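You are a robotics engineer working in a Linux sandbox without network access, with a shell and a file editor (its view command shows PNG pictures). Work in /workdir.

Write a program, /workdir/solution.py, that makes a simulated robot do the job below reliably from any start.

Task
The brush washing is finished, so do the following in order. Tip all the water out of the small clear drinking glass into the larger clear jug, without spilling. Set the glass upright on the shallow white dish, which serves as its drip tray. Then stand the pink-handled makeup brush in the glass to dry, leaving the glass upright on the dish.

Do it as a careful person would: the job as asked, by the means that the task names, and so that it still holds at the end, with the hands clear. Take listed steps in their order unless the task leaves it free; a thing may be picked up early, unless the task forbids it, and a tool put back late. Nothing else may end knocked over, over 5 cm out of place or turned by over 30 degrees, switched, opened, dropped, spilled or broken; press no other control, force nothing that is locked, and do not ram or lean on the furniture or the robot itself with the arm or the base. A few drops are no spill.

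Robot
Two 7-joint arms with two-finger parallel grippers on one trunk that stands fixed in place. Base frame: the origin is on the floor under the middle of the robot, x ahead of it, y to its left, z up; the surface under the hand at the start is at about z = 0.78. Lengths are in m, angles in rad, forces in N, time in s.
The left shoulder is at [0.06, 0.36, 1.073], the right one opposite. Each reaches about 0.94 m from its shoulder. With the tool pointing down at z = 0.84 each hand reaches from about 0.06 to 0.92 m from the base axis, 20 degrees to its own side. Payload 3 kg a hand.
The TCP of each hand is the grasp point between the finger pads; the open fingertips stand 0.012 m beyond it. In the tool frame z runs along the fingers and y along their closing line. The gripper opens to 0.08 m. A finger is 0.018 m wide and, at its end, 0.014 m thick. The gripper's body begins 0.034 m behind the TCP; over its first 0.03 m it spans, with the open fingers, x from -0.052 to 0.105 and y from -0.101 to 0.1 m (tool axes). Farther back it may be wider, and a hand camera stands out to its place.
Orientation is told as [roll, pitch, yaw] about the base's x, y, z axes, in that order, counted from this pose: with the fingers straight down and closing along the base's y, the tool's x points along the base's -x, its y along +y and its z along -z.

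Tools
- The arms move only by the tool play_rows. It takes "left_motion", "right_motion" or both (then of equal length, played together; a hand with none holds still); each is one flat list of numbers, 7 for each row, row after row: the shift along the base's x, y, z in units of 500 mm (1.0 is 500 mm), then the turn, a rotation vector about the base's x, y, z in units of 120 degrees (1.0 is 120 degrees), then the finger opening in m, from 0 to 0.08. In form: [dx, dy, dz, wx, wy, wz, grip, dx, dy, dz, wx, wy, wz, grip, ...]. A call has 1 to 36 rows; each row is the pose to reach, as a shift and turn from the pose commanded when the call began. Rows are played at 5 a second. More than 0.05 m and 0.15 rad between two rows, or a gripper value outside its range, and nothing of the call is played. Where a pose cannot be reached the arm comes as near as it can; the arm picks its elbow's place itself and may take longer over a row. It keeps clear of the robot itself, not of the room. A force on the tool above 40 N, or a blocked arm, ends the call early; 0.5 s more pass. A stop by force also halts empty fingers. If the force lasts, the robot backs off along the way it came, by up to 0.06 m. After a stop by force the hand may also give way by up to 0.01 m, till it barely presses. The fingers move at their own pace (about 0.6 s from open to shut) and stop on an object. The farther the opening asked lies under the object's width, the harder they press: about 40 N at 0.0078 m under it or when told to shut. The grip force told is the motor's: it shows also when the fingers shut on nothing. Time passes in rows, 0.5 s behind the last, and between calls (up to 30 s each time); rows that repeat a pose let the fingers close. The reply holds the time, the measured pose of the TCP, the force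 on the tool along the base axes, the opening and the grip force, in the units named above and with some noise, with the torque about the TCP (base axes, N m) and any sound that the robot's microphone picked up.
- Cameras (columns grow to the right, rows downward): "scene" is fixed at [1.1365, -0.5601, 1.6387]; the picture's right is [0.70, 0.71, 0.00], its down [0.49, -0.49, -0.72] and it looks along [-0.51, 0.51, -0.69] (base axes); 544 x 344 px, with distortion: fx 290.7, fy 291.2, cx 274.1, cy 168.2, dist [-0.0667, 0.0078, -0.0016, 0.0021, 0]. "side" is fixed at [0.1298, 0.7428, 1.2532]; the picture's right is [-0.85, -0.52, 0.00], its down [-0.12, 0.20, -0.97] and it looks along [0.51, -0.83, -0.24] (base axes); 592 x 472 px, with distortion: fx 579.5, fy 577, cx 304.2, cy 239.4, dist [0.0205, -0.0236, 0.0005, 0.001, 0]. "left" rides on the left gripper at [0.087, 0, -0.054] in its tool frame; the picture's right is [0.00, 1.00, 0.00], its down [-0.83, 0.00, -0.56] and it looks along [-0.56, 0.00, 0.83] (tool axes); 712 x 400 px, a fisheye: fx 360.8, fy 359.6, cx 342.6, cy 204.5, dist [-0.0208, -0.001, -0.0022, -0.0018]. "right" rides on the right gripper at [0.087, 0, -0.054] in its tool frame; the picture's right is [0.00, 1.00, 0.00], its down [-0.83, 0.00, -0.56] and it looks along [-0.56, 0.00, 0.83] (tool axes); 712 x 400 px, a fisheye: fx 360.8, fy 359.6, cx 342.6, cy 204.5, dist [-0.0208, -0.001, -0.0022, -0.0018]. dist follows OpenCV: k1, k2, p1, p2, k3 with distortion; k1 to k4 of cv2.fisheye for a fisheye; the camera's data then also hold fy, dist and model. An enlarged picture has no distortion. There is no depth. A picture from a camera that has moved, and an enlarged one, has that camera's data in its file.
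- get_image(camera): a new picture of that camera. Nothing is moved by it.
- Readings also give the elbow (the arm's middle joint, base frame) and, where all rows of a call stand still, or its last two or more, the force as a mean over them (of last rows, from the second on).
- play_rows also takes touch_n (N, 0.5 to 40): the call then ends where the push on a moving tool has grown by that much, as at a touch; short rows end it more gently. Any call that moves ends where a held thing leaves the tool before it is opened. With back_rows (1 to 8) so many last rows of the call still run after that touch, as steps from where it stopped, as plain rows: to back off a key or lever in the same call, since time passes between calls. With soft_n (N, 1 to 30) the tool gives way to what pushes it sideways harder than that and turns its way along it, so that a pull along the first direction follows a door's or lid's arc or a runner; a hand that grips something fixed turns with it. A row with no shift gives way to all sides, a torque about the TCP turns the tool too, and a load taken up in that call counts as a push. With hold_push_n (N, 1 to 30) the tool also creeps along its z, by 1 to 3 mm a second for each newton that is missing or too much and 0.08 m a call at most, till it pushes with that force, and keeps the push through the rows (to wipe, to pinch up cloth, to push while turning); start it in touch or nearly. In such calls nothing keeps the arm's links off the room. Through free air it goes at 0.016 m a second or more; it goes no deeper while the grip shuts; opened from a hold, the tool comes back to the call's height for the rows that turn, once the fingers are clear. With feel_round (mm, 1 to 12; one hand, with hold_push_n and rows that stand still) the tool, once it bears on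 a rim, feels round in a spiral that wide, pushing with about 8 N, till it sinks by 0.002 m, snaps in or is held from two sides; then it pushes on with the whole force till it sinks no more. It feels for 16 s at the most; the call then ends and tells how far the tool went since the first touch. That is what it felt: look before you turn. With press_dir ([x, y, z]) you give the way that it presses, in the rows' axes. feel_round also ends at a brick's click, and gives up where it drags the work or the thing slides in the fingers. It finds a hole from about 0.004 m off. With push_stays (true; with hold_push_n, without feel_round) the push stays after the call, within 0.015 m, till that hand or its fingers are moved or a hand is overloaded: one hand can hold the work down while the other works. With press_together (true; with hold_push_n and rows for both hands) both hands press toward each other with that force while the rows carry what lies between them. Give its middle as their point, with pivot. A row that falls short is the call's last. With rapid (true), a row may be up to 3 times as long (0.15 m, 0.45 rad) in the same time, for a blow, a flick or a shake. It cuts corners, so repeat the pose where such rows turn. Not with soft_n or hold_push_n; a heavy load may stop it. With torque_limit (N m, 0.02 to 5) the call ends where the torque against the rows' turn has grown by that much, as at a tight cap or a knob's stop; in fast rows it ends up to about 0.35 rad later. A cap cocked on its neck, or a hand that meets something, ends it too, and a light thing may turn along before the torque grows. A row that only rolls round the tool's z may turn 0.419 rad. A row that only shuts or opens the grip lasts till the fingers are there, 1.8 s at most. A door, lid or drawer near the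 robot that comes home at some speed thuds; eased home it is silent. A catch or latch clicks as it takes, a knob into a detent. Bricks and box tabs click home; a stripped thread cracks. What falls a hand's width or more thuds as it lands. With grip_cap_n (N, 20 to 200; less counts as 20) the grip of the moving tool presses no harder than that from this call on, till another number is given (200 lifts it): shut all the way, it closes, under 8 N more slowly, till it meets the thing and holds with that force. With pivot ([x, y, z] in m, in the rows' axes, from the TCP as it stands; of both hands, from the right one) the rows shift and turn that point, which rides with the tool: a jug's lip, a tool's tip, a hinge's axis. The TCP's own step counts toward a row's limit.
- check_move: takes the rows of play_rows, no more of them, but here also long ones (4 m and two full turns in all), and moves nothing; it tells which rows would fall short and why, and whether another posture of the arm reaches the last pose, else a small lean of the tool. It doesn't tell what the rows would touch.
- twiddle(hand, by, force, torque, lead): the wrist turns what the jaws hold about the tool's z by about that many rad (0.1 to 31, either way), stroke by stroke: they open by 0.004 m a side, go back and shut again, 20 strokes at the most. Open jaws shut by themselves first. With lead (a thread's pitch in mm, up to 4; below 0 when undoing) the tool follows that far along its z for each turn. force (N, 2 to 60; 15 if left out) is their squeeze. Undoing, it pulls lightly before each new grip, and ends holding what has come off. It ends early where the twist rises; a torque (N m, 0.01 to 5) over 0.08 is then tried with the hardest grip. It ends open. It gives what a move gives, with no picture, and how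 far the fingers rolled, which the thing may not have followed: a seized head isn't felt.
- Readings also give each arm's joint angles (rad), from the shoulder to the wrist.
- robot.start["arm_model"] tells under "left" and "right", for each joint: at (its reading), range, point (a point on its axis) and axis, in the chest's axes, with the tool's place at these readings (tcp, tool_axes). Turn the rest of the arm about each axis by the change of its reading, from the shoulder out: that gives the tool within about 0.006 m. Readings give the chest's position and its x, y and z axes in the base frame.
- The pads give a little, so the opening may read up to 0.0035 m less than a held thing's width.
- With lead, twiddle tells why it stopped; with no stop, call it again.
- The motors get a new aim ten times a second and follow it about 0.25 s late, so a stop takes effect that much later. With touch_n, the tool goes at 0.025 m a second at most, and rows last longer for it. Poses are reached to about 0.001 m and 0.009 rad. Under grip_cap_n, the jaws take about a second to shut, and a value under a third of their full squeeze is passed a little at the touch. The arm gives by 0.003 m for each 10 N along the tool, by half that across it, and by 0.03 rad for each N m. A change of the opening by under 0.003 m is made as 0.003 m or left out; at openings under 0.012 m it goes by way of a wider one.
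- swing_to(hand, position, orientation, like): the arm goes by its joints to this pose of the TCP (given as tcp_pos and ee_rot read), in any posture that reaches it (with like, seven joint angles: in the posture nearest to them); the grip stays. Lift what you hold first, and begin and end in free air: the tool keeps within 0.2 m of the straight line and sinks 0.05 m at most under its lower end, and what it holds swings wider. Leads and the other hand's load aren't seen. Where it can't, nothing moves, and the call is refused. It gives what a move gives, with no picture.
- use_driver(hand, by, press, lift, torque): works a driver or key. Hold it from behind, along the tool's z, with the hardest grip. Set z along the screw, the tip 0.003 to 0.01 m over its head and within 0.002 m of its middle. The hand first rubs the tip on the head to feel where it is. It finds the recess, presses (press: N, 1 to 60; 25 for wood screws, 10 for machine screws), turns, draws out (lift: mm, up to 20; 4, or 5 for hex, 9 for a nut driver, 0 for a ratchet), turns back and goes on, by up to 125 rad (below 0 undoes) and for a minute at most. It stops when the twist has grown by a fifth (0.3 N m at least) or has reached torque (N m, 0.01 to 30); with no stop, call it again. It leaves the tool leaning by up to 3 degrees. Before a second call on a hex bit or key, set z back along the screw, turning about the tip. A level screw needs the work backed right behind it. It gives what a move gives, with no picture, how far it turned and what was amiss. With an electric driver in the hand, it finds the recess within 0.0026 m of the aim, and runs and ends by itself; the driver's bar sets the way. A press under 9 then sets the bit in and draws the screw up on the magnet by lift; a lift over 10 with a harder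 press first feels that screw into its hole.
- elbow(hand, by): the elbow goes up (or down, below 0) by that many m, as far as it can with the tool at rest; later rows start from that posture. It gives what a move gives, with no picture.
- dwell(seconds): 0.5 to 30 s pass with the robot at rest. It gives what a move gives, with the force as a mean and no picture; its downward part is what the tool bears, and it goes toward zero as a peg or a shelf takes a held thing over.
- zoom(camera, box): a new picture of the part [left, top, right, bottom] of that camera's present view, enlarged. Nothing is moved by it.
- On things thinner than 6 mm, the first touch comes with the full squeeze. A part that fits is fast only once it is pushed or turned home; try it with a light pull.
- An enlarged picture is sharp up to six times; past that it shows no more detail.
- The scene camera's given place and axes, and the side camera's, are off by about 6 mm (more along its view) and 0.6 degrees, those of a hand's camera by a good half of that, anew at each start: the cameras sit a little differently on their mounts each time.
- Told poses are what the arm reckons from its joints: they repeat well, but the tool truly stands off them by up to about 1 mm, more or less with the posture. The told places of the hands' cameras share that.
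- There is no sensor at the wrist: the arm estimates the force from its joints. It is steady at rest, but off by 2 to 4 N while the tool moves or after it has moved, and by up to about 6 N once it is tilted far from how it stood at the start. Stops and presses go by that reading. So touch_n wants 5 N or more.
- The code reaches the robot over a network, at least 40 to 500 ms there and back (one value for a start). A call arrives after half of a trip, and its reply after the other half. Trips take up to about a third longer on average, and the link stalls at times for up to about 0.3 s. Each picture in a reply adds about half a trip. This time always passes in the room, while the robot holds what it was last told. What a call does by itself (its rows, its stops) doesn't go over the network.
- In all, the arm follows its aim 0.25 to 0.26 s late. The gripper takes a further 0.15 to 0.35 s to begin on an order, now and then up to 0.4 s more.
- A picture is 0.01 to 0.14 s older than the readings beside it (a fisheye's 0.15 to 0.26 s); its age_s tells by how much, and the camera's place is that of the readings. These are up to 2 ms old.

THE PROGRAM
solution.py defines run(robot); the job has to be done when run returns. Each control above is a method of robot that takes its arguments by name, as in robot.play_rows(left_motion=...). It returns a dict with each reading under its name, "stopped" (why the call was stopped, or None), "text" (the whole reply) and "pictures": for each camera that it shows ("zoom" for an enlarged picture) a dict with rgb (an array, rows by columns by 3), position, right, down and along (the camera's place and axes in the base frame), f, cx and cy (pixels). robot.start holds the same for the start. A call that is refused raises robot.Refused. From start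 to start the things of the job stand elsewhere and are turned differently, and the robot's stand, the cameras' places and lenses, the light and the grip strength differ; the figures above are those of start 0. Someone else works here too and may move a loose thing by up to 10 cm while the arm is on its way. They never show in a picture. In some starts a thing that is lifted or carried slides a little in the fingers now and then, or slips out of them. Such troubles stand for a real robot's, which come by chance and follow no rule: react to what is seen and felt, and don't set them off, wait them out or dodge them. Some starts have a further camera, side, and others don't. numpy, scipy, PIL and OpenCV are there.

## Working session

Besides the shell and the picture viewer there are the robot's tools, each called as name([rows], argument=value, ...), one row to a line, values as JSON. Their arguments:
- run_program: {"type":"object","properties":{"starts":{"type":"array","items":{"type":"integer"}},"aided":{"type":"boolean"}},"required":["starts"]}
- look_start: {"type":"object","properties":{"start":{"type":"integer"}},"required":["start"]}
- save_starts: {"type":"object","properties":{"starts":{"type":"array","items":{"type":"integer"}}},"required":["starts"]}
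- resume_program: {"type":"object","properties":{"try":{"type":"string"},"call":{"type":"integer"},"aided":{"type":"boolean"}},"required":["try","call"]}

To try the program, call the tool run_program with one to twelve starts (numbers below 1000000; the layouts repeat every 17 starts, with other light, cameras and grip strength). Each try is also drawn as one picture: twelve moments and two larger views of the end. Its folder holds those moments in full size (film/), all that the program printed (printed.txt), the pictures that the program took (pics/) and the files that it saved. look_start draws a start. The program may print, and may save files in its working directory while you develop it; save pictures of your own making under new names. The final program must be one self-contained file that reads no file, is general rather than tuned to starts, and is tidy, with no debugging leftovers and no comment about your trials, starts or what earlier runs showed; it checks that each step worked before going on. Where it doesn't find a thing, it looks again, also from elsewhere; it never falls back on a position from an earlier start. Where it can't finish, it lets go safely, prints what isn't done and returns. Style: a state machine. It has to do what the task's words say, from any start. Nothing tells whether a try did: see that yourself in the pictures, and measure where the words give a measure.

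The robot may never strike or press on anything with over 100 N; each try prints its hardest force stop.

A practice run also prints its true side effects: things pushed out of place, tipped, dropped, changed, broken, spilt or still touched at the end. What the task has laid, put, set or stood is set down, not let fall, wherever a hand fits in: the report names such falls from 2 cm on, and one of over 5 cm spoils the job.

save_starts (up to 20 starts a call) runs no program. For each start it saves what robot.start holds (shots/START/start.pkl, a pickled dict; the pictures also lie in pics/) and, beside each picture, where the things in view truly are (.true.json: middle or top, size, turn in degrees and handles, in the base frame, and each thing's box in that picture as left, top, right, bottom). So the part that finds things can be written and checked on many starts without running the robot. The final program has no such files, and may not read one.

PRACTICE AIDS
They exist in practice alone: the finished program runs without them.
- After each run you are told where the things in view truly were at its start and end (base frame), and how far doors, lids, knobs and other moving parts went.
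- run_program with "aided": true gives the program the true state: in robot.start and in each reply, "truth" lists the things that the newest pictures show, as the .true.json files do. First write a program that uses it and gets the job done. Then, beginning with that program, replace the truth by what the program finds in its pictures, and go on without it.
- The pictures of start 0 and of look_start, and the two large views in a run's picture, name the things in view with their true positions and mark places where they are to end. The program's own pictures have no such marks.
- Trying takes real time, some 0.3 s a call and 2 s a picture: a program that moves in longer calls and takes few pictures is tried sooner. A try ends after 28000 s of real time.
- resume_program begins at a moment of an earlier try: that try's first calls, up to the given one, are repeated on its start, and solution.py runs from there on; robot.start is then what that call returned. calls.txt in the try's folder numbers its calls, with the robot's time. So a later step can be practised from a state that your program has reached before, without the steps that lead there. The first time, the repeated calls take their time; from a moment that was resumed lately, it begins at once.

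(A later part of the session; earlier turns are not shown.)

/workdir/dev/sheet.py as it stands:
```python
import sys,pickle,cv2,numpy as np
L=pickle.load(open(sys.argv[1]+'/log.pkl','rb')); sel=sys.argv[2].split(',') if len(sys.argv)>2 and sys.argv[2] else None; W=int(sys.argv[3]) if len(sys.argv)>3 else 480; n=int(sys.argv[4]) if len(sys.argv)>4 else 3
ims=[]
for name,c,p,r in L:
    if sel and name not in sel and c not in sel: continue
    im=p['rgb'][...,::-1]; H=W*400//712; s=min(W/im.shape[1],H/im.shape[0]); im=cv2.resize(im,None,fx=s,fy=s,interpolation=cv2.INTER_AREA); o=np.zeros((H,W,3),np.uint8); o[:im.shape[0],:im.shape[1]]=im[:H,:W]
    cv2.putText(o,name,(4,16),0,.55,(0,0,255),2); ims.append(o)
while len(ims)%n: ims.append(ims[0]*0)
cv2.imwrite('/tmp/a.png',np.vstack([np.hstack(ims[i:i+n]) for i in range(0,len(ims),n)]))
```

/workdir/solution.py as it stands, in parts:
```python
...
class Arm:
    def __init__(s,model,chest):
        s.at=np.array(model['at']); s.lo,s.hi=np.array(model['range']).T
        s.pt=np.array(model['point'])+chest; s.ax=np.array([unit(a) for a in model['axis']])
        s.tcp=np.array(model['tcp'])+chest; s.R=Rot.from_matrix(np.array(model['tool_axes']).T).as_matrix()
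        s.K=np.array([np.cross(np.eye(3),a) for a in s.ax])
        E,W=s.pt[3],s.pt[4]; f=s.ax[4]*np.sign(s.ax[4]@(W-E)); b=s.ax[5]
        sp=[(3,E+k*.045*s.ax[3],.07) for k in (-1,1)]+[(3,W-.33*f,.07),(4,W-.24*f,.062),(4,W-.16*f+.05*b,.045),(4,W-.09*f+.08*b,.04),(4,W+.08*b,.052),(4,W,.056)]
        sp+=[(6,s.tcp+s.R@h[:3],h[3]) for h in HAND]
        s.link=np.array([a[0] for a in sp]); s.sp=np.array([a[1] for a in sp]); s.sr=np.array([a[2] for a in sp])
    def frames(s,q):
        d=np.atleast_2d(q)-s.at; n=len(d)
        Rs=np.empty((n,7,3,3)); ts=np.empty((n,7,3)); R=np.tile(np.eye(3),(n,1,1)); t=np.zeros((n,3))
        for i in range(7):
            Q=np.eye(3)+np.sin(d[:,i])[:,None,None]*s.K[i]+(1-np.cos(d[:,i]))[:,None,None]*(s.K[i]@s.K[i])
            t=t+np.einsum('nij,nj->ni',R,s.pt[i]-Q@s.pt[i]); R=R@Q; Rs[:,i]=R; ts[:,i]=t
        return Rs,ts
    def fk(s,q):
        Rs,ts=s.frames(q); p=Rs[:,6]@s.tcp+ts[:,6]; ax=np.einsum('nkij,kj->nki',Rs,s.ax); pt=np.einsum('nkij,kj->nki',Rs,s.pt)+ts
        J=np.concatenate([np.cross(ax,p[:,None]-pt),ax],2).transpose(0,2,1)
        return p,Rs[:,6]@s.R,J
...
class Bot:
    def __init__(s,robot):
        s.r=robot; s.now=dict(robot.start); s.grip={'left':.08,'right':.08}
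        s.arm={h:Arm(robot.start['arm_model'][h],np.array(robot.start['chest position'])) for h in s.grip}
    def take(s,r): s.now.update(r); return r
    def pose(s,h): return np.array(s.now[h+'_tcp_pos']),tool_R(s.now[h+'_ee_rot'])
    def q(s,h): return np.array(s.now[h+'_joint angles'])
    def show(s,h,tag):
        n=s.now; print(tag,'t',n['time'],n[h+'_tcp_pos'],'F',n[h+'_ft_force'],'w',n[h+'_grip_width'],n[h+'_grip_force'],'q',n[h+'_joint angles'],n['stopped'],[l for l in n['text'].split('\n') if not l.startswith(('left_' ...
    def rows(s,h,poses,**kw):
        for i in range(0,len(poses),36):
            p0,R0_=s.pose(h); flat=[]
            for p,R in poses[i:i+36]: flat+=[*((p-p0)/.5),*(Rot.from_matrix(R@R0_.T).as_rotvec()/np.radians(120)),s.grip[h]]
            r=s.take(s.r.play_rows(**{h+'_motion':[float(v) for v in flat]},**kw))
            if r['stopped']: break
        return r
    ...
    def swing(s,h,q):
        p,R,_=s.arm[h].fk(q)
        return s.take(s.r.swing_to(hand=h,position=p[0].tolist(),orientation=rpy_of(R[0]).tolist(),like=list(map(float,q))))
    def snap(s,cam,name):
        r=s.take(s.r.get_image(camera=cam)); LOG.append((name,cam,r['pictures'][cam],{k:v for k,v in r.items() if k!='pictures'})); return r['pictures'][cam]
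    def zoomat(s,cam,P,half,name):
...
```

View /tmp/a.png

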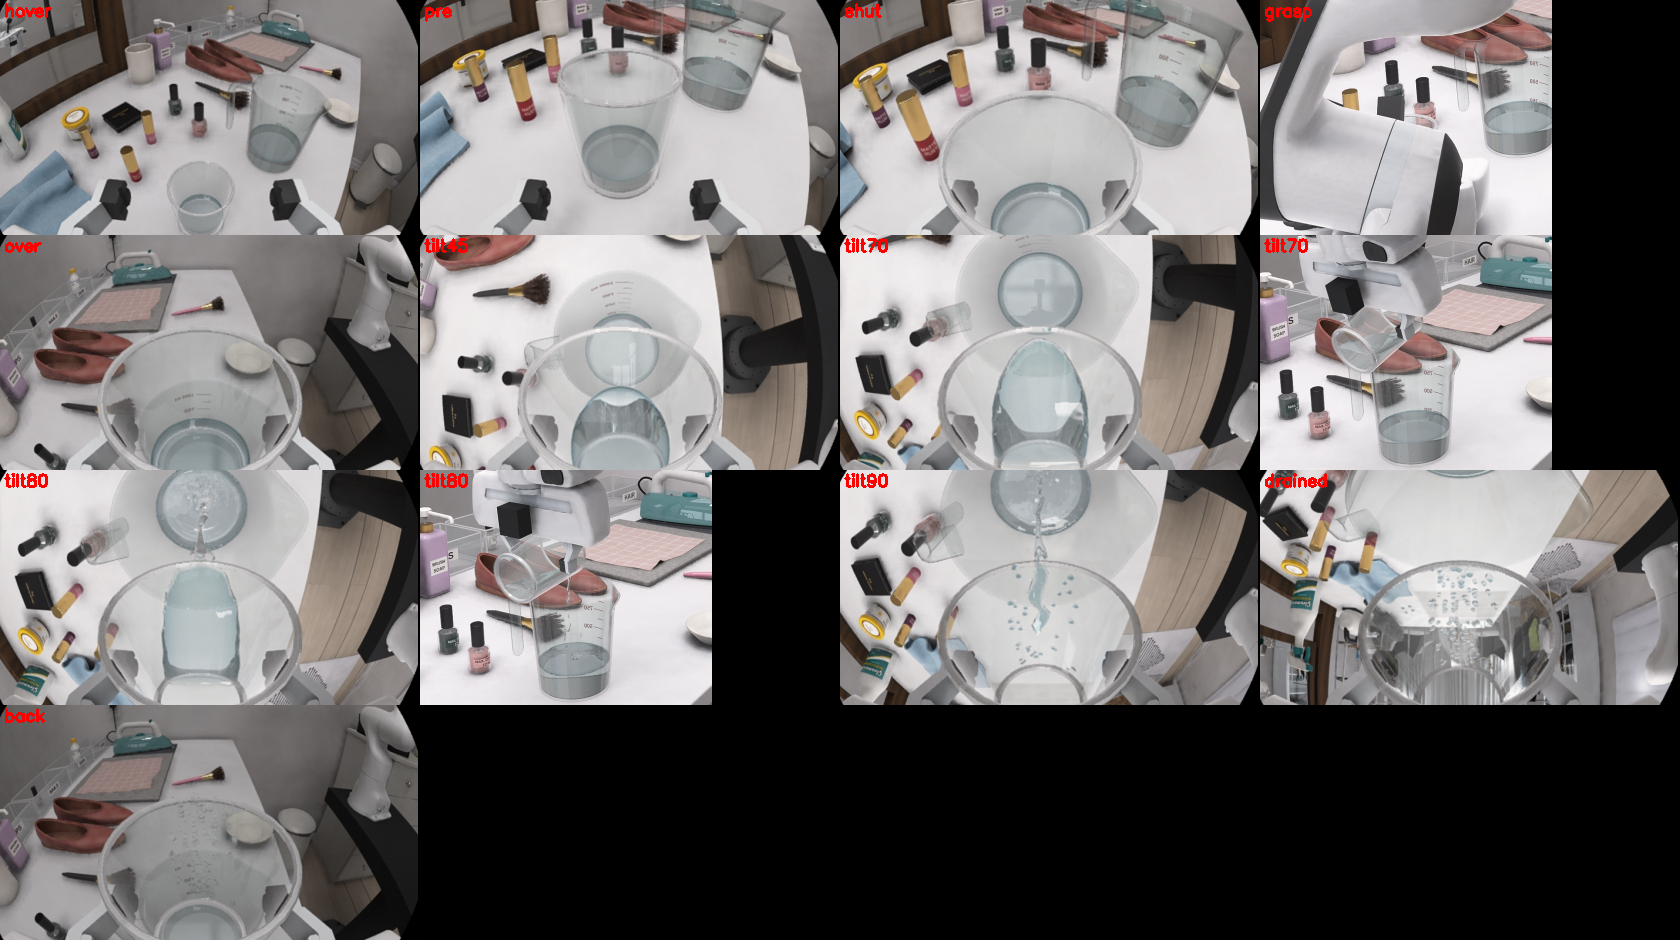

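```bash
cd /workdir; mkdir -p src; cat > src/a_head.py <<'EOF'
"""Empty the glass into the jug, set it on the dish and stand the pink brush in it.

The left hand takes the glass from the side, tips it forward over the jug and sets it on the dish.
The right hand takes the brush by its ferrule and stands it in the glass, bristles up.
Things are found by fitting their shapes to the pictures of the hand cameras.
Lengths are in m, angles in rad, places in the base frame.
"""
from enum import Enum, auto

import cv2
import numpy as np
from scipy import ndimage, optimize
from scipy.spatial.transform import Rotation

# ---------------------------------------------------------------------------------------------
# Sizes of the things
# ---------------------------------------------------------------------------------------------

TABLE = 0.78
GLASS_HEIGHT, GLASS_RIM, GLASS_FOOT, GLASS_FLOOR = 0.095, 0.039, 0.034, 0.007
JUG_HEIGHT, JUG_RIM, JUG_FOOT, JUG_HANDLE = 0.145, 0.060, 0.052, 0.113
DISH_HEIGHT, DISH_RIM, DISH_FLOOR = 0.024, 0.055, 0.011
BRUSH_LENGTH, BRUSH_HANDLE = 0.173, 0.096

# ---------------------------------------------------------------------------------------------
# Geometry. A pose is a pair: position and rotation matrix (the tool's axes as columns).
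# ---------------------------------------------------------------------------------------------

UP = np.array([0.0, 0.0, 1.0])
FINGERS_DOWN = np.diag([-1.0, 1.0, -1.0])
rad = np.radians


def unit(v):
    return np.asarray(v, float) / np.linalg.norm(v)


def at(place, z):
    return np.array([place[0], place[1], z])


def apart(a, b):
    """Horizontal distance of two places."""
    return float(np.hypot(a[0] - b[0], a[1] - b[1]))


def heading(yaw):
    return np.array([np.cos(yaw), np.sin(yaw), 0.0])


def aim(yaw, dip):
    """Tool axes with the fingers pointing toward yaw, dip below level, and the camera on top."""
    z = heading(yaw) * np.cos(dip) - UP * np.sin(dip)
    x = heading(yaw) * np.sin(dip) + UP * np.cos(dip)
    return np.column_stack([x, np.cross(z, x), z])


def turn_between(start, end):
    return Rotation.from_matrix(end @ np.swapaxes(start, -1, -2)).as_rotvec()


def raised(pose, by):
    return pose[0] + by * UP, pose[1]


def blend(a, b, shares):
    """Poses at the given shares of the straight way from pose a to pose b."""
    turns = Rotation.from_rotvec(np.outer(shares, turn_between(a[1], b[1]))).as_matrix()
    return [(a[0] + s * (b[0] - a[0]), t @ a[1]) for s, t in zip(shares, turns)]


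def steps_between(a, b, step, swing):
    far = np.linalg.norm(b[0] - a[0]) / step
    return max(1, int(np.ceil(max(far, np.linalg.norm(turn_between(a[1], b[1])) / swing))))


EOF
cat > src/b_arm.py <<'EOF'
# ---------------------------------------------------------------------------------------------
# Arm model and planning
# ---------------------------------------------------------------------------------------------

# Balls (x, y, z, radius in the tool frame) that cover gripper, camera and wrist.
HAND_BALLS = np.array(
    [(0, y, -0.055, 0.022) for y in (-0.082, -0.04, 0, 0.04, 0.082)]
    + [(0, y, -0.08, 0.03) for y in (-0.075, -0.03, 0.03, 0.075)]
    + [(-0.038, 0, -0.075, 0.02), (0.087, 0, -0.054, 0.018)]
    + [(0, y, -0.125, 0.03) for y in (-0.065, 0.065)]
    + [(0, y, -0.012, 0.013) for y in (-0.05, 0.05)]
    + [(0, 0, z, 0.047) for z in (-0.14, -0.18, -0.22, -0.25)])
NO_LOAD = np.zeros((0, 4))


class Arm:
    """Kinematics of one arm, for many postures at once."""

    def __init__(self, model, chest, chest_axes):
        self.zero = np.array(model["at"])
        self.low, self.high = np.array(model["range"]).T
        self.points = chest + np.array(model["point"]) @ chest_axes
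        self.axes = np.array([unit(a) for a in model["axis"]]) @ chest_axes
        self.tcp = chest + np.array(model["tcp"]) @ chest_axes
        self.tool = Rotation.from_matrix((np.array(model["tool_axes"]) @ chest_axes).T).as_matrix()
        self.skews = np.array([np.cross(np.eye(3), a) for a in self.axes])
        self.shoulder, elbow, wrist = self.points[[0, 3, 4]]
        fore = self.axes[4] * np.sign(self.axes[4] @ (wrist - elbow))
        side = self.axes[5]
        self.link_balls = [
            (2, (self.shoulder + elbow) / 2, 0.08), (3, elbow + 0.045 * self.axes[3], 0.07),
            (3, elbow - 0.045 * self.axes[3], 0.07), (3, wrist - 0.33 * fore, 0.07),
            (4, wrist - 0.24 * fore, 0.062), (4, wrist - 0.16 * fore + 0.05 * side, 0.045),
            (4, wrist - 0.09 * fore + 0.08 * side, 0.04), (4, wrist + 0.08 * side, 0.052),
            (4, wrist, 0.056)]

    def frames(self, q):
        """How each link is turned and shifted from the model's posture."""
        change = np.atleast_2d(q) - self.zero
        turn, shift = np.tile(np.eye(3), (len(change), 1, 1)), np.zeros((len(change), 3))
        turns, shifts = [], []
        for angle, skew, point in zip(change.T[..., None, None], self.skews, self.points):
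            joint = np.eye(3) + np.sin(angle) * skew + (1 - np.cos(angle)) * (skew @ skew)
            shift = shift + np.einsum("nij,nj->ni", turn, point - joint @ point)
            turn = turn @ joint
            turns.append(turn)
            shifts.append(shift)
        return np.stack(turns, 1), np.stack(shifts, 1)

    def forward(self, q):
        """Tool positions, tool axes and Jacobians."""
        turns, shifts = self.frames(q)
        tcp = turns[:, 6] @ self.tcp + shifts[:, 6]
        axes = np.einsum("nkij,kj->nki", turns, self.axes)
        points = np.einsum("nkij,kj->nki", turns, self.points) + shifts
        jacobian = np.concatenate([np.cross(axes, tcp[:, None] - points), axes], 2)
        return tcp, turns[:, 6] @ self.tool, jacobian.transpose(0, 2, 1)

    def pose(self, q):
        position, axes, _ = self.forward(q)
        return position[0], axes[0]

    def solve(self, q, position, axes, rounds):
        """Postures near q that reach the poses by least joint motion, and by how much they miss."""
        q = np.array(np.atleast_2d(q), float)
        low, high = self.low + 0.03, self.high - 0.03
        weight = np.array([1, 1, 1, 0.3, 0.3, 0.3])
        for left in range(rounds, -1, -1):
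            now, now_axes, jacobian = self.forward(q)
            miss = np.c_[position - now, turn_between(now_axes, axes)] * weight
            if not left:
                return q, np.linalg.norm(miss, axis=1)
            free = np.ones(q.shape, bool)
            for _ in range(2):
                j = jacobian * weight[:, None] * free[:, None]
                jt = j.transpose(0, 2, 1)
                step = (jt @ np.linalg.solve(j @ jt + 1e-4 * np.eye(6), miss[..., None]))[..., 0]
                free &= ~(((q <= low) & (step < 0)) | ((q >= high) & (step > 0)))
            step *= np.minimum(1, 0.4 / (np.abs(step).max(1, keepdims=True) + 1e-9))
            q = np.clip(q + step, low, high)

    def balls(self, q, load=NO_LOAD):
        """Centres and radii of the balls that cover the links, then the hand and its load."""
        tool_balls = [(6, self.tcp + self.tool @ b[:3], b[3]) for b in np.r_[HAND_BALLS, load]]
        links, centres, radii = map(np.array, zip(*self.link_balls, *tool_balls))
        turns, shifts = self.frames(q)
        return np.einsum("nkij,kj->nki", turns[:, links], centres) + shifts[:, links], radii


def gap_to_post(centres, radii, post):
    """Least distance of each set of balls from an upright cylinder (x, y, radius, top)."""
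    out = np.hypot(centres[..., 0] - post[0], centres[..., 1] - post[1]) - post[2]
    over = centres[..., 2] - post[3]
    gap = np.hypot(np.maximum(out, 0), np.maximum(over, 0)) + np.minimum(np.maximum(out, over), 0)
    return (gap - radii).min(-1)


class Planner:
    """Chooses among ways to do a step, for one arm, with the other arm where it is now."""

    def __init__(self, arm, q, other, other_q, posts):
        self.arm, self.q, self.posts = arm, q, posts
        self.bases = [(*a.shoulder[:2], 0.11, a.shoulder[2] + 0.08) for a in (arm, other)]
        centres, self.other_radii = other.balls(other_q)
        self.other_centres = centres[0]

    def room(self, q, load=NO_LOAD):
        """Least clearance of each posture from the table, the things and the robot."""
        centres, radii = self.arm.balls(q, load)
        links = len(self.arm.link_balls)
        gaps = [(centres[:, :links, 2] - radii[:links]).min(1) - TABLE]
        gaps += [gap_to_post(centres, radii, post) for post in self.posts]
        gaps += [gap_to_post(centres[:, 5:], radii[5:], base) - 0.02 for base in self.bases]
        between = np.linalg.norm(centres[:, :, None] - self.other_centres, axis=-1)
        gaps.append((between - radii[:, None] - self.other_radii).min((1, 2)) - 0.04)
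        return np.min(gaps, 0)

    def choose(self, options, from_here=False, least_room=-0.02):
        """Pick the best of the options (label, cost, key poses).

        The arm follows the key poses in straight lines, from its present posture or from any.
        Returns the label and the posture at the first key pose, or None if nothing is feasible.
        """
        arm = self.arm
        ways = [way if from_here else way[::-1] for _, _, way in options]
        paths = [[way[0]] for way in ways]
        for k in range(len(ways[0]) - 1):
            n = max(steps_between(way[k], way[k + 1], 0.05, 0.2) for way in ways)
            for path, way in zip(paths, ways):
                path += blend(way[k], way[k + 1], np.arange(1, n + 1) / n)
        places = np.array([[pose[0] for pose in path] for path in paths])
        axes = np.array([[pose[1] for pose in path] for path in paths])

        seeds = self.q[None]
        if not from_here:
            count = max(30, 600 // len(options))
            spread = np.random.default_rng(0).uniform(arm.low, arm.high, (count, 7))
            seeds = np.r_[seeds, spread * [0.5, 0.7, 0.4, 1, 1, 1, 1]]
        which = np.repeat(np.arange(len(options)), len(seeds))
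        q = np.tile(seeds, (len(options), 1))
        room, slack, elbow = np.full((3, len(q)), np.inf)
        for k in range(places.shape[1]):
            q, miss = arm.solve(q, places[which, k], axes[which, k], 3 if k else 30)
            good = miss < 0.002
            if not good.any():
                return None
            q, which, room, slack, elbow = (a[good] for a in (q, which, room, slack, elbow))
            room = np.minimum(room, self.room(q))
            stretch = q[:, 3:4] - 0.45
            slack = np.minimum(slack, np.c_[q - arm.low, arm.high - q, stretch].min(1))
            elbow = np.minimum(elbow, arm.balls(q)[0][:, 1:3, 2].mean(1) - arm.shoulder[2])

        cost = np.array([option[1] for option in options])[which]
        cost = cost + 40 * np.maximum(0.04 - room, 0) + 60 * np.maximum(0.005 - room, 0)
        cost += 2 * np.maximum(0.35 - slack, 0) + 4 * np.maximum(0.17 - elbow, 0)
        if not from_here:
            cost += 0.05 * np.abs(q - self.q).sum(1) + 0.15 * np.abs(q[:, 2])
        cost[room < least_room] = np.inf
        best = int(np.argmin(cost))
        self.report = (cost[best], room[best], slack[best], elbow[best])  #DEV
        if not np.isfinite(cost[best]):
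            return None
        return options[which[best]][0], self.q if from_here else q[best]

    def route(self, goal, load):
        """Postures that lead to the goal by the joints, lifted where the way would hang low."""
        hops = int(np.ceil(np.abs(goal - self.q).max() / 1.3))
        best_room, best_stops = -np.inf, None
        for lift in (0.0, 0.06, 0.12, 0.2, 0.3):
            stops = np.linspace(self.q, goal, max(hops, 3 if lift else 1) + 1)
            if lift:
                places, axes, _ = self.arm.forward(stops[1:-1])
                stops[1:-1] = self.arm.solve(stops[1:-1], places + lift * UP, axes, 20)[0]
            way = np.concatenate([np.linspace(a, b, 12) for a, b in zip(stops, stops[1:])])
            centres, radii = self.arm.balls(way, load)
            height = (centres[..., 2] - radii).min(1) - TABLE - JUG_HEIGHT
            room = np.minimum(height, self.room(way, load))
            if room.min() > best_room + 0.005:
                best_room, best_stops = room.min(), stops[1:]
            if best_room > min(0.04, room[0] - 0.01, room[-1] - 0.01):
                break
        return best_stops


# ---------------------------------------------------------------------------------------------
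# Moving and sensing
# ---------------------------------------------------------------------------------------------

OPEN = 0.08


class Setback(Exception):
    """A step did not work out as planned."""


class Hand:
    """One arm with its gripper and camera. All hands share the newest readings."""

    def __init__(self, robot, side, readings):
        self.robot, self.side, self.readings = robot, side, readings
        self.arm = Arm(robot.start["arm_model"][side], np.array(robot.start["chest position"]),
                       np.array(robot.start["chest axes"]))
        self.opening = OPEN
        self.load = NO_LOAD
        self.other = None
        self.camera_shift = np.zeros(3)

    def call(self, control, **arguments):
        try:
            reply = getattr(self.robot, control)(**arguments)
        except self.robot.Refused as refusal:
            raise Setback(f"{control} was refused: {refusal}") from None
        self.readings.update(reply)
        return reply

    def read(self, name):
        return np.array(self.readings[f"{self.side}_{name}"], float)

    @property
    def pose(self):
        return self.read("tcp_pos"), Rotation.from_euler("xyz", self.read("ee_rot")).as_matrix() @ FINGERS_DOWN

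    @property
    def width(self):
        return float(self.read("grip_width"))

    def planner(self, posts):
        return Planner(self.arm, self.read("joint angles"), self.other.arm,
                       self.other.read("joint angles"), posts)

    def play(self, poses, **options):
        """Play the poses as rows. Tells whether they ran to their end."""
        for first in range(0, len(poses), 36):
            here, axes = self.pose
            rows = [np.r_[(p - here) / 0.5, turn_between(axes, r) / rad(120), self.opening]
                    for p, r in poses[first:first + 36]]
            motion = {f"{self.side}_motion": np.concatenate(rows).tolist()}
            if self.call("play_rows", **motion, **options)["stopped"]:
                return False
        return True

    def glide(self, *goals, step=0.025):
        """Go through the poses in straight lines, easing in and out of each."""
        poses = [self.pose]
        for goal in goals:
            n = steps_between(poses[-1], goal, step, 3.4 * step)
            poses += blend(poses[-1], goal, (1 - np.cos(np.pi * np.arange(1, n + 1) / n)) / 2)
        if not self.play(poses[1:]):
            raise Setback(f"the {self.side} hand was stopped: {self.readings['stopped']}")
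        self.expect(goals[-1])

    def feel(self, goal, step, force):
        """Go slowly toward the pose until something is touched. Tells whether it was."""
        n = steps_between(self.pose, goal, step, 0.05)
        return not self.play(blend(self.pose, goal, np.arange(1, n + 1) / n), touch_n=force)

    def expect(self, goal):
        if steps_between(self.pose, goal, 0.008, 0.06) > 1:
            raise Setback(f"the {self.side} hand fell short of its goal")

    def travel(self, posture, posts):
        """Go to the posture by the joints, through free air."""
        for stop in self.planner(posts).route(posture, self.load):
            position, axes = self.arm.pose(stop)
            angles = Rotation.from_matrix(axes @ FINGERS_DOWN).as_euler("xyz")
            reply = self.call("swing_to", hand=self.side, position=position.tolist(),
                              orientation=angles.tolist(), like=stop.tolist())
            if reply["stopped"]:
                raise Setback(f"the {self.side} hand was stopped: {reply['stopped']}")

    def fingers(self, opening, **options):
        self.opening = opening
        self.play([self.pose] * 2, **options)

    def wait(self, seconds):
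        self.call("dwell", seconds=seconds)

    def look(self):
        picture = self.call("get_image", camera=self.side)["pictures"][self.side]
        return View(picture, self.pose[1] @ self.camera_shift)


EOF
cat > dev/stub_job.py <<'EOF'
class View:
    def __init__(s,p,shift): s.p=p
GRIP_HEIGHT,GRIP_DIP,GRIP_AHEAD=0.055,rad(4.5),0.0055
def glass_grip(foot,yaw): return foot+GRIP_HEIGHT*UP-GRIP_AHEAD*heading(yaw),aim(yaw,GRIP_DIP)
def backed(pose,yaw,by): return pose[0]-by*heading(yaw),pose[1]
def lookout(place,yaw): return at(place,TABLE+.26)-.10*heading(yaw),aim(yaw,rad(35))
def run(robot):
    try: go(robot)
    except Setback as e: say('SETBACK',e); print('SETBACK',e)
    finally: pickle.dump(LOG,open('log.pkl','wb')); open('dbg.txt','w').write('\n'.join(TXT))
import pickle
LOG=[];TXT=[]
np.set_printoptions(precision=4,suppress=True,linewidth=200)
def say(*a): TXT.append(' '.join(str(x) for x in a))
def go(robot):
    rd=dict(robot.start); L,R=Hand(robot,'left',rd),Hand(robot,'right',rd); L.other,R.other=R,L
    T={}
    def upd():
        for t in rd['truth']:
            n=t['name']
            if n not in ('rinse glass','water jug','trinket dish','makeup brush'): continue
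            if n=='makeup brush' and abs(t['centre'][1]+.03)<.005 and abs(t['yaw']-176)<1.5: continue
            if n in T and n in still and apart(T[n]['centre'],t['centre'])>.004: say('MOVED',n,T[n]['centre'],t['centre'],'t',rd['time'])
            T[n]=t
    still={'rinse glass','water jug','trinket dish','makeup brush'}
    upd()
    def snap(h,name):
        v=h.look(); upd(); LOG.append((name,h.side,v.p,dict(T={k:dict(x) for k,x in T.items()},pose=h.pose,other=h.other.pose,width=h.width)))
        say(name,'t',rd['time'],h.pose[0],'w',h.width,'F',h.read('ft_force'),'q',h.read('joint angles'),rd['stopped'])
    def inhand(h,n):
        t=T[n]; p,Q=h.pose; say('   inhand',n,Q.T@(np.array(t['centre'])-p),'tilt',t['tilt'],'yaw',t['yaw'],t['centre'])
    def jug():
        J=T['water jug']; return at(J['centre'],TABLE)-.0135*heading(rad(J['yaw']))
    def place(n): return at(T[n]['centre'],TABLE)
    def posts(): return [(*jug()[:2],JUG_HANDLE,TABLE+JUG_HEIGHT)]
    def choose(h,opts,ps,**k):
        pl=h.planner(ps); r=pl.choose(opts,**k); say('plan',r and r[0],r and r[1],np.array(getattr(pl,'report',0)))
        if r is None: raise Setback('no plan')
        return r
    def goto(h,pose):
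        h.travel(choose(h,[(0,0,[pose])],[])[1],posts())
    goto(L,(np.array([.5,.24,1.22]),aim(np.pi,rad(80)))); snap(L,'surveyL')
    goto(R,(np.array([.5,-.24,1.22]),aim(np.pi,rad(80)))); snap(R,'surveyR')
    if jug()[0]<.45:
        goto(L,(np.array([.33,.24,1.22]),aim(np.pi,rad(80)))); snap(L,'surveyL')
        goto(R,(np.array([.33,-.24,1.22]),aim(np.pi,rad(80)))); snap(R,'surveyR')
    goto(R,(np.array([.36,-.45,1.25]),FINGERS_DOWN))
    for _ in range(3):
        g=place('rinse glass')
        def way(yaw): G=glass_grip(g,yaw); return [lookout(g,yaw),backed(G,yaw,.065),G]
        yaw,q=choose(L,[(y,.5*abs(y+rad(40)),way(y)) for y in rad(np.arange(-110,31,10))],posts())
        L.travel(q,posts()); snap(L,'g_hover')
        if apart(g,place('rinse glass'))>.005: continue
        L.glide(way(yaw)[1]); snap(L,'g_pre')
        if apart(g,place('rinse glass'))>.005: L.glide(raised(L.pose,.2)); continue
        L.feel(way(yaw)[2],.005,7); snap(L,'g_in')
        if apart(g,place('rinse glass'))>.005: L.glide(backed(L.pose,yaw,.065)); L.glide(raised(L.pose,.2)); continue
        break
    L.fingers(0,grip_cap_n=45); snap(L,'g_shut'); still.discard('rinse glass'); inhand(L,'rinse glass')
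    p,Q=L.pose; foot=Q.T@(g-p); L.load=np.array([[*(foot+Q.T@UP*z),.045] for z in (.025,.07)])
    L.glide(raised(L.pose,.19)); snap(L,'g_up'); inhand(L,'rinse glass')
    lip=Q.T@(g+GLASS_HEIGHT*UP+GLASS_RIM*heading(yaw)-p)
    def pour(yaw,t):
        A=aim(yaw,GRIP_DIP+t); return at(j,TABLE+JUG_HEIGHT+max(.016+GLASS_HEIGHT*np.cos(t),.022))-.01*heading(yaw)-A@lip,A
    def jlook(yaw): return at(j,TABLE+.255)-.14*heading(yaw),aim(yaw,GRIP_DIP+rad(20))
    for _ in range(3):
        j=jug()
        yaw,_=choose(L,[(y,.1*abs(y-yaw),[L.pose,jlook(y)]+[pour(y,rad(t)) for t in (40,75,112)]) for y in rad(np.arange(-160,91,10))],[],from_here=True)
        L.glide(jlook(yaw),step=.018); snap(L,'j_look'); inhand(L,'rinse glass')
        if apart(j,jug())>.005: continue
        L.glide(pour(yaw,rad(40)),step=.018); snap(L,'j_near'); inhand(L,'rinse glass')
        if apart(j,jug())>.005: L.glide(jlook(yaw)); continue
        break
    L.play([pour(yaw,rad(t)) for t in np.arange(42,112.1,2)]); L.wait(2); snap(L,'drained'); inhand(L,'rinse glass')
    L.play([pour(yaw,rad(t)) for t in np.arange(108,74,-4)]); snap(L,'emptied')
    L.glide(raised(L.pose,.1))
    for _ in range(3):
        d=place('trinket dish')
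        def way(yaw): G=glass_grip(d+DISH_FLOOR*UP,yaw); return [lookout(d,yaw),raised(G,.04),G,backed(G,yaw,.065),raised(backed(G,yaw,.065),.16)]
        yaw,q=choose(L,[(y,.1*abs(y+rad(10)),way(y)) for y in rad(np.arange(-110,61,10))],posts())
        L.travel(q,posts()); snap(L,'d_hover'); inhand(L,'rinse glass')
        if apart(d,place('trinket dish'))>.005: continue
        L.glide(way(yaw)[1]); snap(L,'d_near'); inhand(L,'rinse glass')
        if apart(d,place('trinket dish'))>.005: L.glide(way(yaw)[0]); continue
        break
    W=way(yaw); L.glide(raised(W[2],.014)); say('touch',L.feel(raised(W[2],-.008),.0015,6),L.pose[0][2]-W[2][0][2]); snap(L,'d_touch'); inhand(L,'rinse glass')
    L.fingers(OPEN); L.load=NO_LOAD; L.glide(backed(L.pose,yaw,.065),step=.01); snap(L,'d_back'); say(T['rinse glass'],T['trinket dish']['centre']); still.add('rinse glass')
    L.glide(W[4]); snap(L,'d_up')
    def posts(): return [(*jug()[:2],JUG_HANDLE,TABLE+JUG_HEIGHT),(*place('rinse glass')[:2],GLASS_RIM,TABLE+DISH_FLOOR+GLASS_HEIGHT)]
    goto(L,(np.array([.42,.35,1.22]),FINGERS_DOWN))
    HOLD=.114; PRE=rad(10); LEAN=rad(15)
    for _ in range(3):
        B=T['makeup brush']; by=rad(B['yaw']); b=place('makeup brush'); tip=b-.0865*heading(by)
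        G=(at(tip+HOLD*heading(by),TABLE+.015),aim(by+np.pi,np.pi/2-PRE)@np.diag([-1,-1,1]))
        lk=(at(b+.03*heading(by),TABLE+.2),aim(by,rad(80)))
        W=[lk,raised(G,.06),G]
        _,q=choose(R,[(0,0,W)],posts()); R.travel(q,posts()); snap(R,'b_hover')
        if apart(b,place('makeup brush'))>.005: continue
        R.opening=.045
        R.glide(W[1]); snap(R,'b_near')
        if apart(b,place('makeup brush'))>.005: R.glide(W[0]); continue
        break
    R.glide(raised(G,.02)); say('touch',R.feel(G,.004,7)); R.fingers(0,grip_cap_n=40); snap(R,'b_shut'); still.discard('makeup brush'); inhand(R,'makeup brush')
    axis=G[1].T@heading(by); tipin=-HOLD*axis; R.load=np.array([[*(axis*s),.02] for s in (-.1,-.05,.04)])
    R.glide(raised(G,.22)); snap(R,'b_up'); inhand(R,'makeup brush')
    for _ in range(3):
        g=place('rinse glass')
        def way(yaw):
            A=aim(yaw,PRE+LEAN); S=(at(g,TABLE+DISH_FLOOR+GLASS_FLOOR)-.016*heading(yaw)-A@tipin,A)
            return [raised(backed(S,yaw,.06),.2),raised(S,.115),S,raised(backed(S,yaw,.05),.04),raised(backed(S,yaw,.08),.16)]
        reach=np.arctan2(*(g-R.arm.shoulder)[1::-1])
        yaw,q=choose(R,[(y,.2*abs(y-reach),way(y)) for y in reach+rad(np.arange(-80,81,10))],posts()[:1])
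        W=way(yaw); R.travel(q,posts()); snap(R,'s_hover'); inhand(R,'makeup brush')
        if apart(g,place('rinse glass'))>.005: continue
        R.glide(W[1]); snap(R,'s_near'); snap(L,'s_nearL'); inhand(R,'makeup brush')
        if apart(g,place('rinse glass'))>.005: continue
        break
    R.glide(raised(W[2],.02)); say('touch',R.feel(raised(W[2],-.003),.0015,5),R.pose[0][2]-W[2][0][2]); snap(R,'s_in'); inhand(R,'makeup brush')
    R.fingers(.05); R.load=NO_LOAD; snap(R,'s_open'); R.glide(W[3],step=.012); snap(R,'s_back'); R.glide(W[4]); snap(R,'s_up')
    say(T['makeup brush'],T['rinse glass'])
    goto(R,(at(g,TABLE+.36)-[.06,0,0],aim(np.pi,rad(80)))); snap(R,'final')
EOF
cat src/a_head.py src/b_arm.py dev/stub_job.py > solution.py; python3 -c "import solution"
```

```text
(no output)
```

run_program(starts=[0], aided=true)

```text
start 0: the program ran to its end; ended at 117 s after 70 calls; force stops 0; side effects: none; picture: runs/006_start0/film.png
truly, at the start (base frame, m): rinse glass middle [0.704, 0.265, 0.828], turned 93.0 degrees; water jug middle [0.696, 0.081, 0.852], turned 10.0 degrees; trinket dish middle [0.578, -0.171, 0.792], turned 33.0 degrees; makeup brush middle [0.692, -0.426, 0.796], turned -162.0 degrees
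truly, at the end (base frame, m): rinse glass middle [0.578, -0.171, 0.836], turned 133.0 degrees; water jug middle [0.696, 0.081, 0.852], turned 10.0 degrees; trinket dish middle [0.578, -0.171, 0.792], turned 33.0 degrees; makeup brush middle [0.59, -0.174, 0.87], turned -10.0 degrees
truly, parts that move: middle table drawer slides from 0 (shut) to 330 (open) mm: 0 at the start, 0 to 0 on the way, 0 at the end; powder compact lid turns from 0 (shut) to 115 (open) degrees: -0 at the start, -0 to -0 on the way, -0 at the end; right table drawer slides from 0 (shut) to 330 (open) mm: 0 at the start, 0 to 0 on the way, 0 at the end
```

```bash
cd /workdir; cut -c1-200 runs/006_start0/dbg.txt | grep -vE "^(survey|j_near|emptied|d_up|s_up|s_nearL)"; python3 dev/sheet.py runs/006_start0 surveyL,surveyR,g_hover,j_look,j_near,emptied,d_hover,d_near,d_touch,d_back,b_hover,b_near,b_up,s_hover,s_near,s_in,s_back,final,s_nearL,s_up 420 4
```

```text
plan 0 [ 0.2433 -0.2144  0.0032  1.896   0.043   1.6294  0.2448] [0.0278 0.1508 1.1409 0.3263]
plan 0 [ 0.2432 -0.2153  0.0026  1.8968  0.043   1.6293  0.2451] [0.0513 0.2311 1.1401 0.3263]
plan 0 [-0.2895 -0.752  -0.0017  2.2846 -0.0012  1.6089 -0.2903] [0.102  0.1557 0.7522 0.2871]
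plan -0.8726646259971648 [ 0.0456  0.0154 -0.1478  2.2904  1.4012  0.7604  1.1025] [0.3121 0.0439 0.7341 0.1849]
g_hover t 10.3 [0.6396 0.342  1.0401] w 0.08 F [-1.6 -1.3  2.2] q [ 0.059  0.016 -0.162  2.292  1.4    0.761  1.105] None
g_pre t 13.4 [0.6586 0.319  0.8356] w 0.08 F [-1.6 -0.2  0.6] q [-0.11   0.661 -0.099  2.159  2.051  1.393  0.312] None
g_in t 17.5 [0.7006 0.2687 0.8339] w 0.08 F [-1.8 -1.2  0.2] q [-0.051  0.717 -0.038  2.037  2.135  1.295  0.339] None
g_shut t 20.3 [0.7009 0.2689 0.8346] w 0.071 F [-1.8 -0.7  0.6] q [-0.051  0.716 -0.038  2.039  2.135  1.295  0.34 ] None
   inhand rinse glass [-0.0062  0.0002  0.0055] tilt 0 yaw 93.0 [0.704, 0.265, 0.828]
g_up t 23.2 [0.701  0.269  1.0249] w 0.071 F [-1.8 -1.  -2.4] q [-0.042  0.274 -0.023  2.173  2.042  1.121  0.611] None
   inhand rinse glass [-0.0075  0.0003  0.0056] tilt 0 yaw 93.0 [0.704, 0.265, 1.017]
plan -1.9198621771937625 [-0.042  0.274 -0.023  2.173  2.042  1.121  0.611] [0.2092 0.1693 0.2977 0.1748]
j_look t 28.2 [0.7301 0.2104 1.0346] w 0.071 F [-3.1 -1.6 -1.8] q [ 0.007  0.75  -0.091  1.251  1.061  1.749  0.993] None
   inhand rinse glass [-0.0067  0.0002  0.006 ] tilt 20 yaw 31.0 [0.729, 0.208, 1.026]
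   inhand rinse glass [-0.0065  0.      0.0061] tilt 40 yaw 25.0 [0.707, 0.144, 1.002]
drained t 42.0 [0.6934 0.1073 1.003 ] w 0.0706 F [ 0.6  1.5 -0.9] q [ 0.885  0.56  -0.492  1.559 -0.232  1.138  1.775] None
   inhand rinse glass [-0.0064  0.0002  0.0054] tilt 112 yaw -47.0 [0.696, 0.115, 1.001]
plan -0.17453292519943295 [ 0.9333  0.212   0.0292  2.0468 -1.446   0.629  -1.208 ] [0.4082 0.0831 0.6521 0.1517]
d_hover t 54.4 [ 0.4793 -0.1537  1.0406] w 0.0706 F [ 0.1  0.  -0.9] q [ 0.871  0.213  0.098  2.047 -1.461  0.648 -1.196] None
   inhand rinse glass [-0.0075  0.0002  0.0061] tilt 31 yaw 128.0 [0.48, -0.154, 1.031]
d_near t 57.3 [ 0.5724 -0.1697  0.8857] w 0.0706 F [-1.6  1.2 -1.7] q [ 1.002  0.737 -0.056  1.803 -2.215  1.056 -0.45 ] None
   inhand rinse glass [-0.0073  0.0005  0.0054] tilt 0 yaw 132.0 [0.577, -0.171, 0.878]
touch True -0.0032000000000000917
d_touch t 62.9 [ 0.5728 -0.1699  0.8428] w 0.0706 F [-0.8  0.9  1. ] q [ 1.005  0.84  -0.052  1.749 -2.218  1.096 -0.41 ] None
   inhand rinse glass [-0.0064  0.0002  0.0058] tilt 0 yaw 133.0 [0.578, -0.171, 0.836]
d_back t 67.2 [ 0.5087 -0.1588  0.8429] w 0.08 F [-1.3  0.7  0.1] q [ 1.075  0.75  -0.023  1.929 -2.169  1.199 -0.372] None
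{'name': 'rinse glass', 'centre': [0.578, -0.171, 0.836], 'size': [0.078, 0.074, 0.095], 'yaw': 133.0, 'tilt': 0, 'foot_top_z': [0.788, 0.883]} [0.578, -0.171, 0.792]
plan 0 [ 0.0294 -0.6232 -0.001   2.2794 -0.0006  1.4854  0.0282] [0.2714 0.1653 0.7574 0.3047]
plan 0 [-0.1019  0.3566 -0.0036  1.7959 -0.0762  1.1497 -0.3823] [0.1207 0.1226 0.8911 0.2175]
b_hover t 78.5 [ 0.6639 -0.4356  0.9799] w 0.08 F [1.  0.  1.3] q [-0.11   0.36   0.005  1.791 -0.08   1.154 -0.382] None
b_near t 80.8 [ 0.6654 -0.4342  0.8551] w 0.0449 F [-0.1  0.6  0.1] q [-0.208  0.45   0.08   2.112  0.101  0.426 -0.539] None
touch False
b_shut t 86.3 [ 0.6659 -0.4346  0.7946] w 0.0191 F [0.5 1.7 0.4] q [-0.206  0.59   0.08   2.086  0.099  0.311 -0.548] None
   inhand makeup brush [-0.0276  0.0011  0.0035] tilt 0 yaw -162.0 [0.692, -0.425, 0.796]
b_up t 89.4 [ 0.6656 -0.4347  1.0151] w 0.0191 F [ 1.   0.7 -2.6] q [-0.209  0.169  0.075  2.047  0.087  0.766 -0.508] None
   inhand makeup brush [-0.0278  0.0011  0.004 ] tilt 0 yaw -162.0 [0.692, -0.425, 1.016]
plan -0.17363233978198206 [ 0.3811 -0.3443  0.0861  2.5534 -1.7283  0.5615 -1.0531] [0.3269 0.0474 0.4191 0.289 ]
s_hover t 94.9 [ 0.5319 -0.1625  1.1083] w 0.0191 F [-1.4 -0.5 -2.3] q [ 0.354 -0.344  0.113  2.553 -1.723  0.56  -1.049] None
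   inhand makeup brush [-0.0285  0.0011  0.0035] tilt 75 yaw -9.0 [0.523, -0.162, 1.081]
s_near t 97.2 [ 0.5914 -0.1735  1.0227] w 0.0191 F [-2.1 -0.6 -0.5] q [ 0.319 -0.035  0.084  2.417 -2.063  0.59  -0.73 ] None
   inhand makeup brush [-0.0282  0.0011  0.0028] tilt 75 yaw -9.0 [0.582, -0.173, 0.996]
touch False -0.0022155441969538003
s_in t 103.8 [ 0.5916 -0.1728  0.9059] w 0.0191 F [-0.8 -0.9  0.5] q [ 0.337  0.237  0.106  2.396 -2.262  0.77  -0.449] None
   inhand makeup brush [-0.0284  0.0008  0.0028] tilt 75 yaw -9.0 [0.582, -0.172, 0.879]
s_open t 105.9 [ 0.5913 -0.173   0.9055] w 0.0499 F [-0.9 -0.2 -1.5] q [ 0.337  0.237  0.108  2.398 -2.262  0.771 -0.447] None
s_back t 108.4 [ 0.5419 -0.1643  0.9481] w 0.0499 F [-1.6  0.  -0.5] q [ 0.37   0.037  0.14   2.543 -2.138  0.752 -0.525] None
{'name': 'makeup brush', 'centre': [0.59, -0.174, 0.87], 'size': [0.173, 0.031, 0.031], 'yaw': -10.0, 'tilt': 55, 'foot_top_z': [0.79, 0.95]} {'name': 'rinse glass', 'centre': [0.578, -0.171, 0.836], 
plan 0 [ 0.3701 -0.0992 -0.0033  1.9764  0.0627  1.4276  0.3533] [0.2494 0.2511 1.0604 0.3226]
final t 115.9 [ 0.518  -0.1711  1.1399] w 0.0499 F [ 0.4 -0.2  0.3] q [ 0.311 -0.098  0.054  1.976  0.07   1.428  0.349] None
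```

View /tmp/a.png

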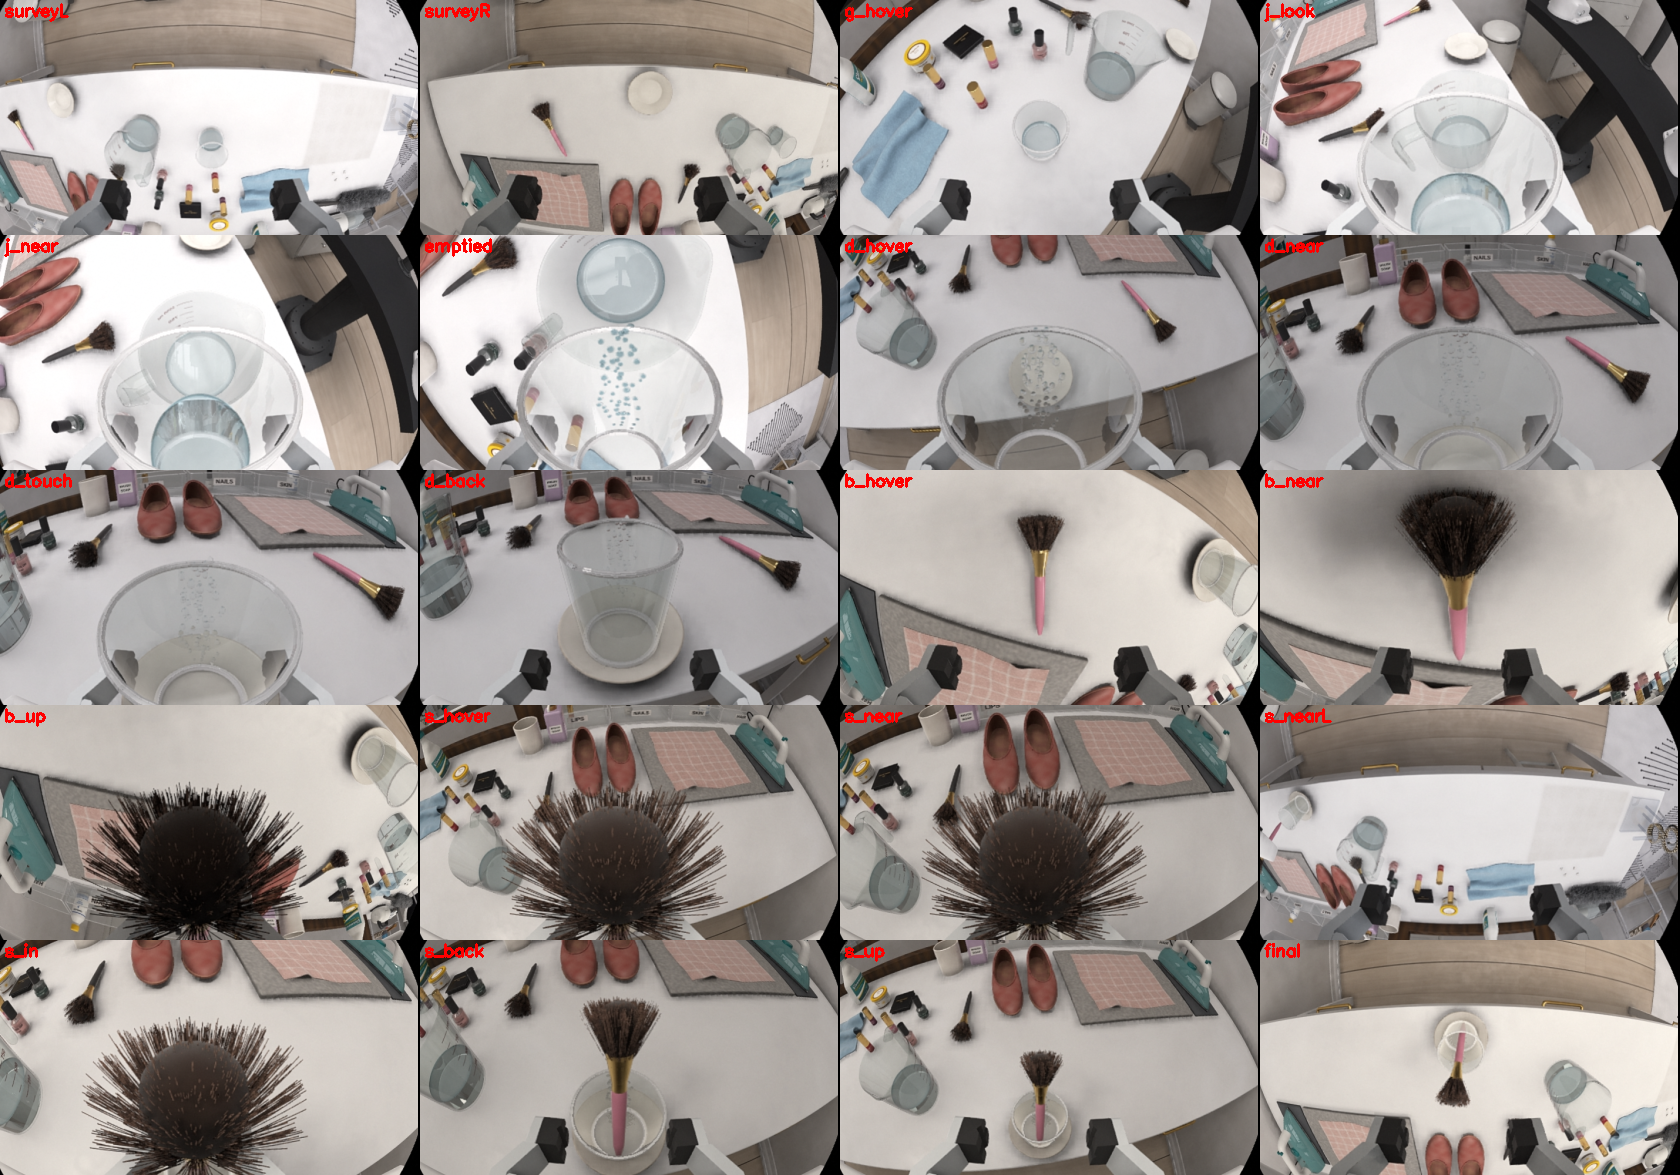

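```bash
cd /workdir; python3 - <<'EOF'
s=open('src/a_head.py').read().replace("0.024, 0.055, 0.011","0.024, 0.055, 0.008"); open('src/a_head.py','w').write(s)
s=open('dev/stub_job.py').read()
s=s.replace("""    goto(L,(np.array([.5,.24,1.22])""","""    def watch(h,pt,az0,far=.30,high=.32):
        opts=[]; dep=np.arctan2(high,far)
        for az in az0+rad(np.arange(-40,41,10)):
            cam=pt-far*heading(az)+high*UP
            for A in (aim(az,dep-rad(34)),aim(az+np.pi,np.pi-dep-rad(34))):
                opts.append((round(az,2),abs(az-az0),[(cam-A@[.087,0,-.054],A)]))
        h.travel(choose(h,opts,posts())[1],posts())
    goto(L,(np.array([.5,.24,1.22])""",1)
s=s.replace("""    goto(R,(np.array([.36,-.45,1.25]),FINGERS_DOWN))
""","""    watch(R,place('trinket dish'),rad(80),.26,.36); snap(R,'d_watch')
""")
s=s.replace("def jlook(yaw): return at(j,TABLE+.255)-.14*heading(yaw),aim(yaw,GRIP_DIP+rad(20))","def jlook(yaw): return at(j,TABLE+.24)-.16*heading(yaw),aim(yaw,GRIP_DIP+rad(30))")
s=s.replace("[lookout(d,yaw),raised(G,.04),G,","[lookout(d,yaw),raised(G,.04),G,")
s=s.replace("L.glide(way(yaw)[1]); snap(L,'d_near');","L.glide(way(yaw)[1]); snap(L,'d_near'); snap(R,'d_nearR');")
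s=s.replace("snap(L,'d_touch');","snap(L,'d_touch'); snap(R,'d_touchR');")
s=s.replace("L.glide(W[4]); snap(L,'d_up')","L.glide(W[4]); snap(L,'d_up'); snap(R,'d_upR')")
s=s.replace("    goto(L,(np.array([.42,.35,1.22]),FINGERS_DOWN))\n","    watch(L,place('rinse glass')+.11*UP,rad(-80),.33,.26); snap(L,'s_watch')\n")
s=s.replace("snap(R,'s_hover');","snap(L,'s_hoverL');").replace("snap(R,'s_near'); ","").replace("snap(R,'s_in');","snap(L,'s_inL');").replace("snap(R,'s_open'); ","").replace("snap(R,'s_up')","snap(R,'s_up'); snap(L,'s_upL')")
s=s.replace("    goto(R,(at(g,TABLE+.36)-[.06,0,0],aim(np.pi,rad(80)))); snap(R,'final')\n","")
open('dev/stub_job.py','w').write(s)
EOF
cat src/a_head.py src/b_arm.py dev/stub_job.py > solution.py; python3 -c "import solution"
```

```text
(no output)
```

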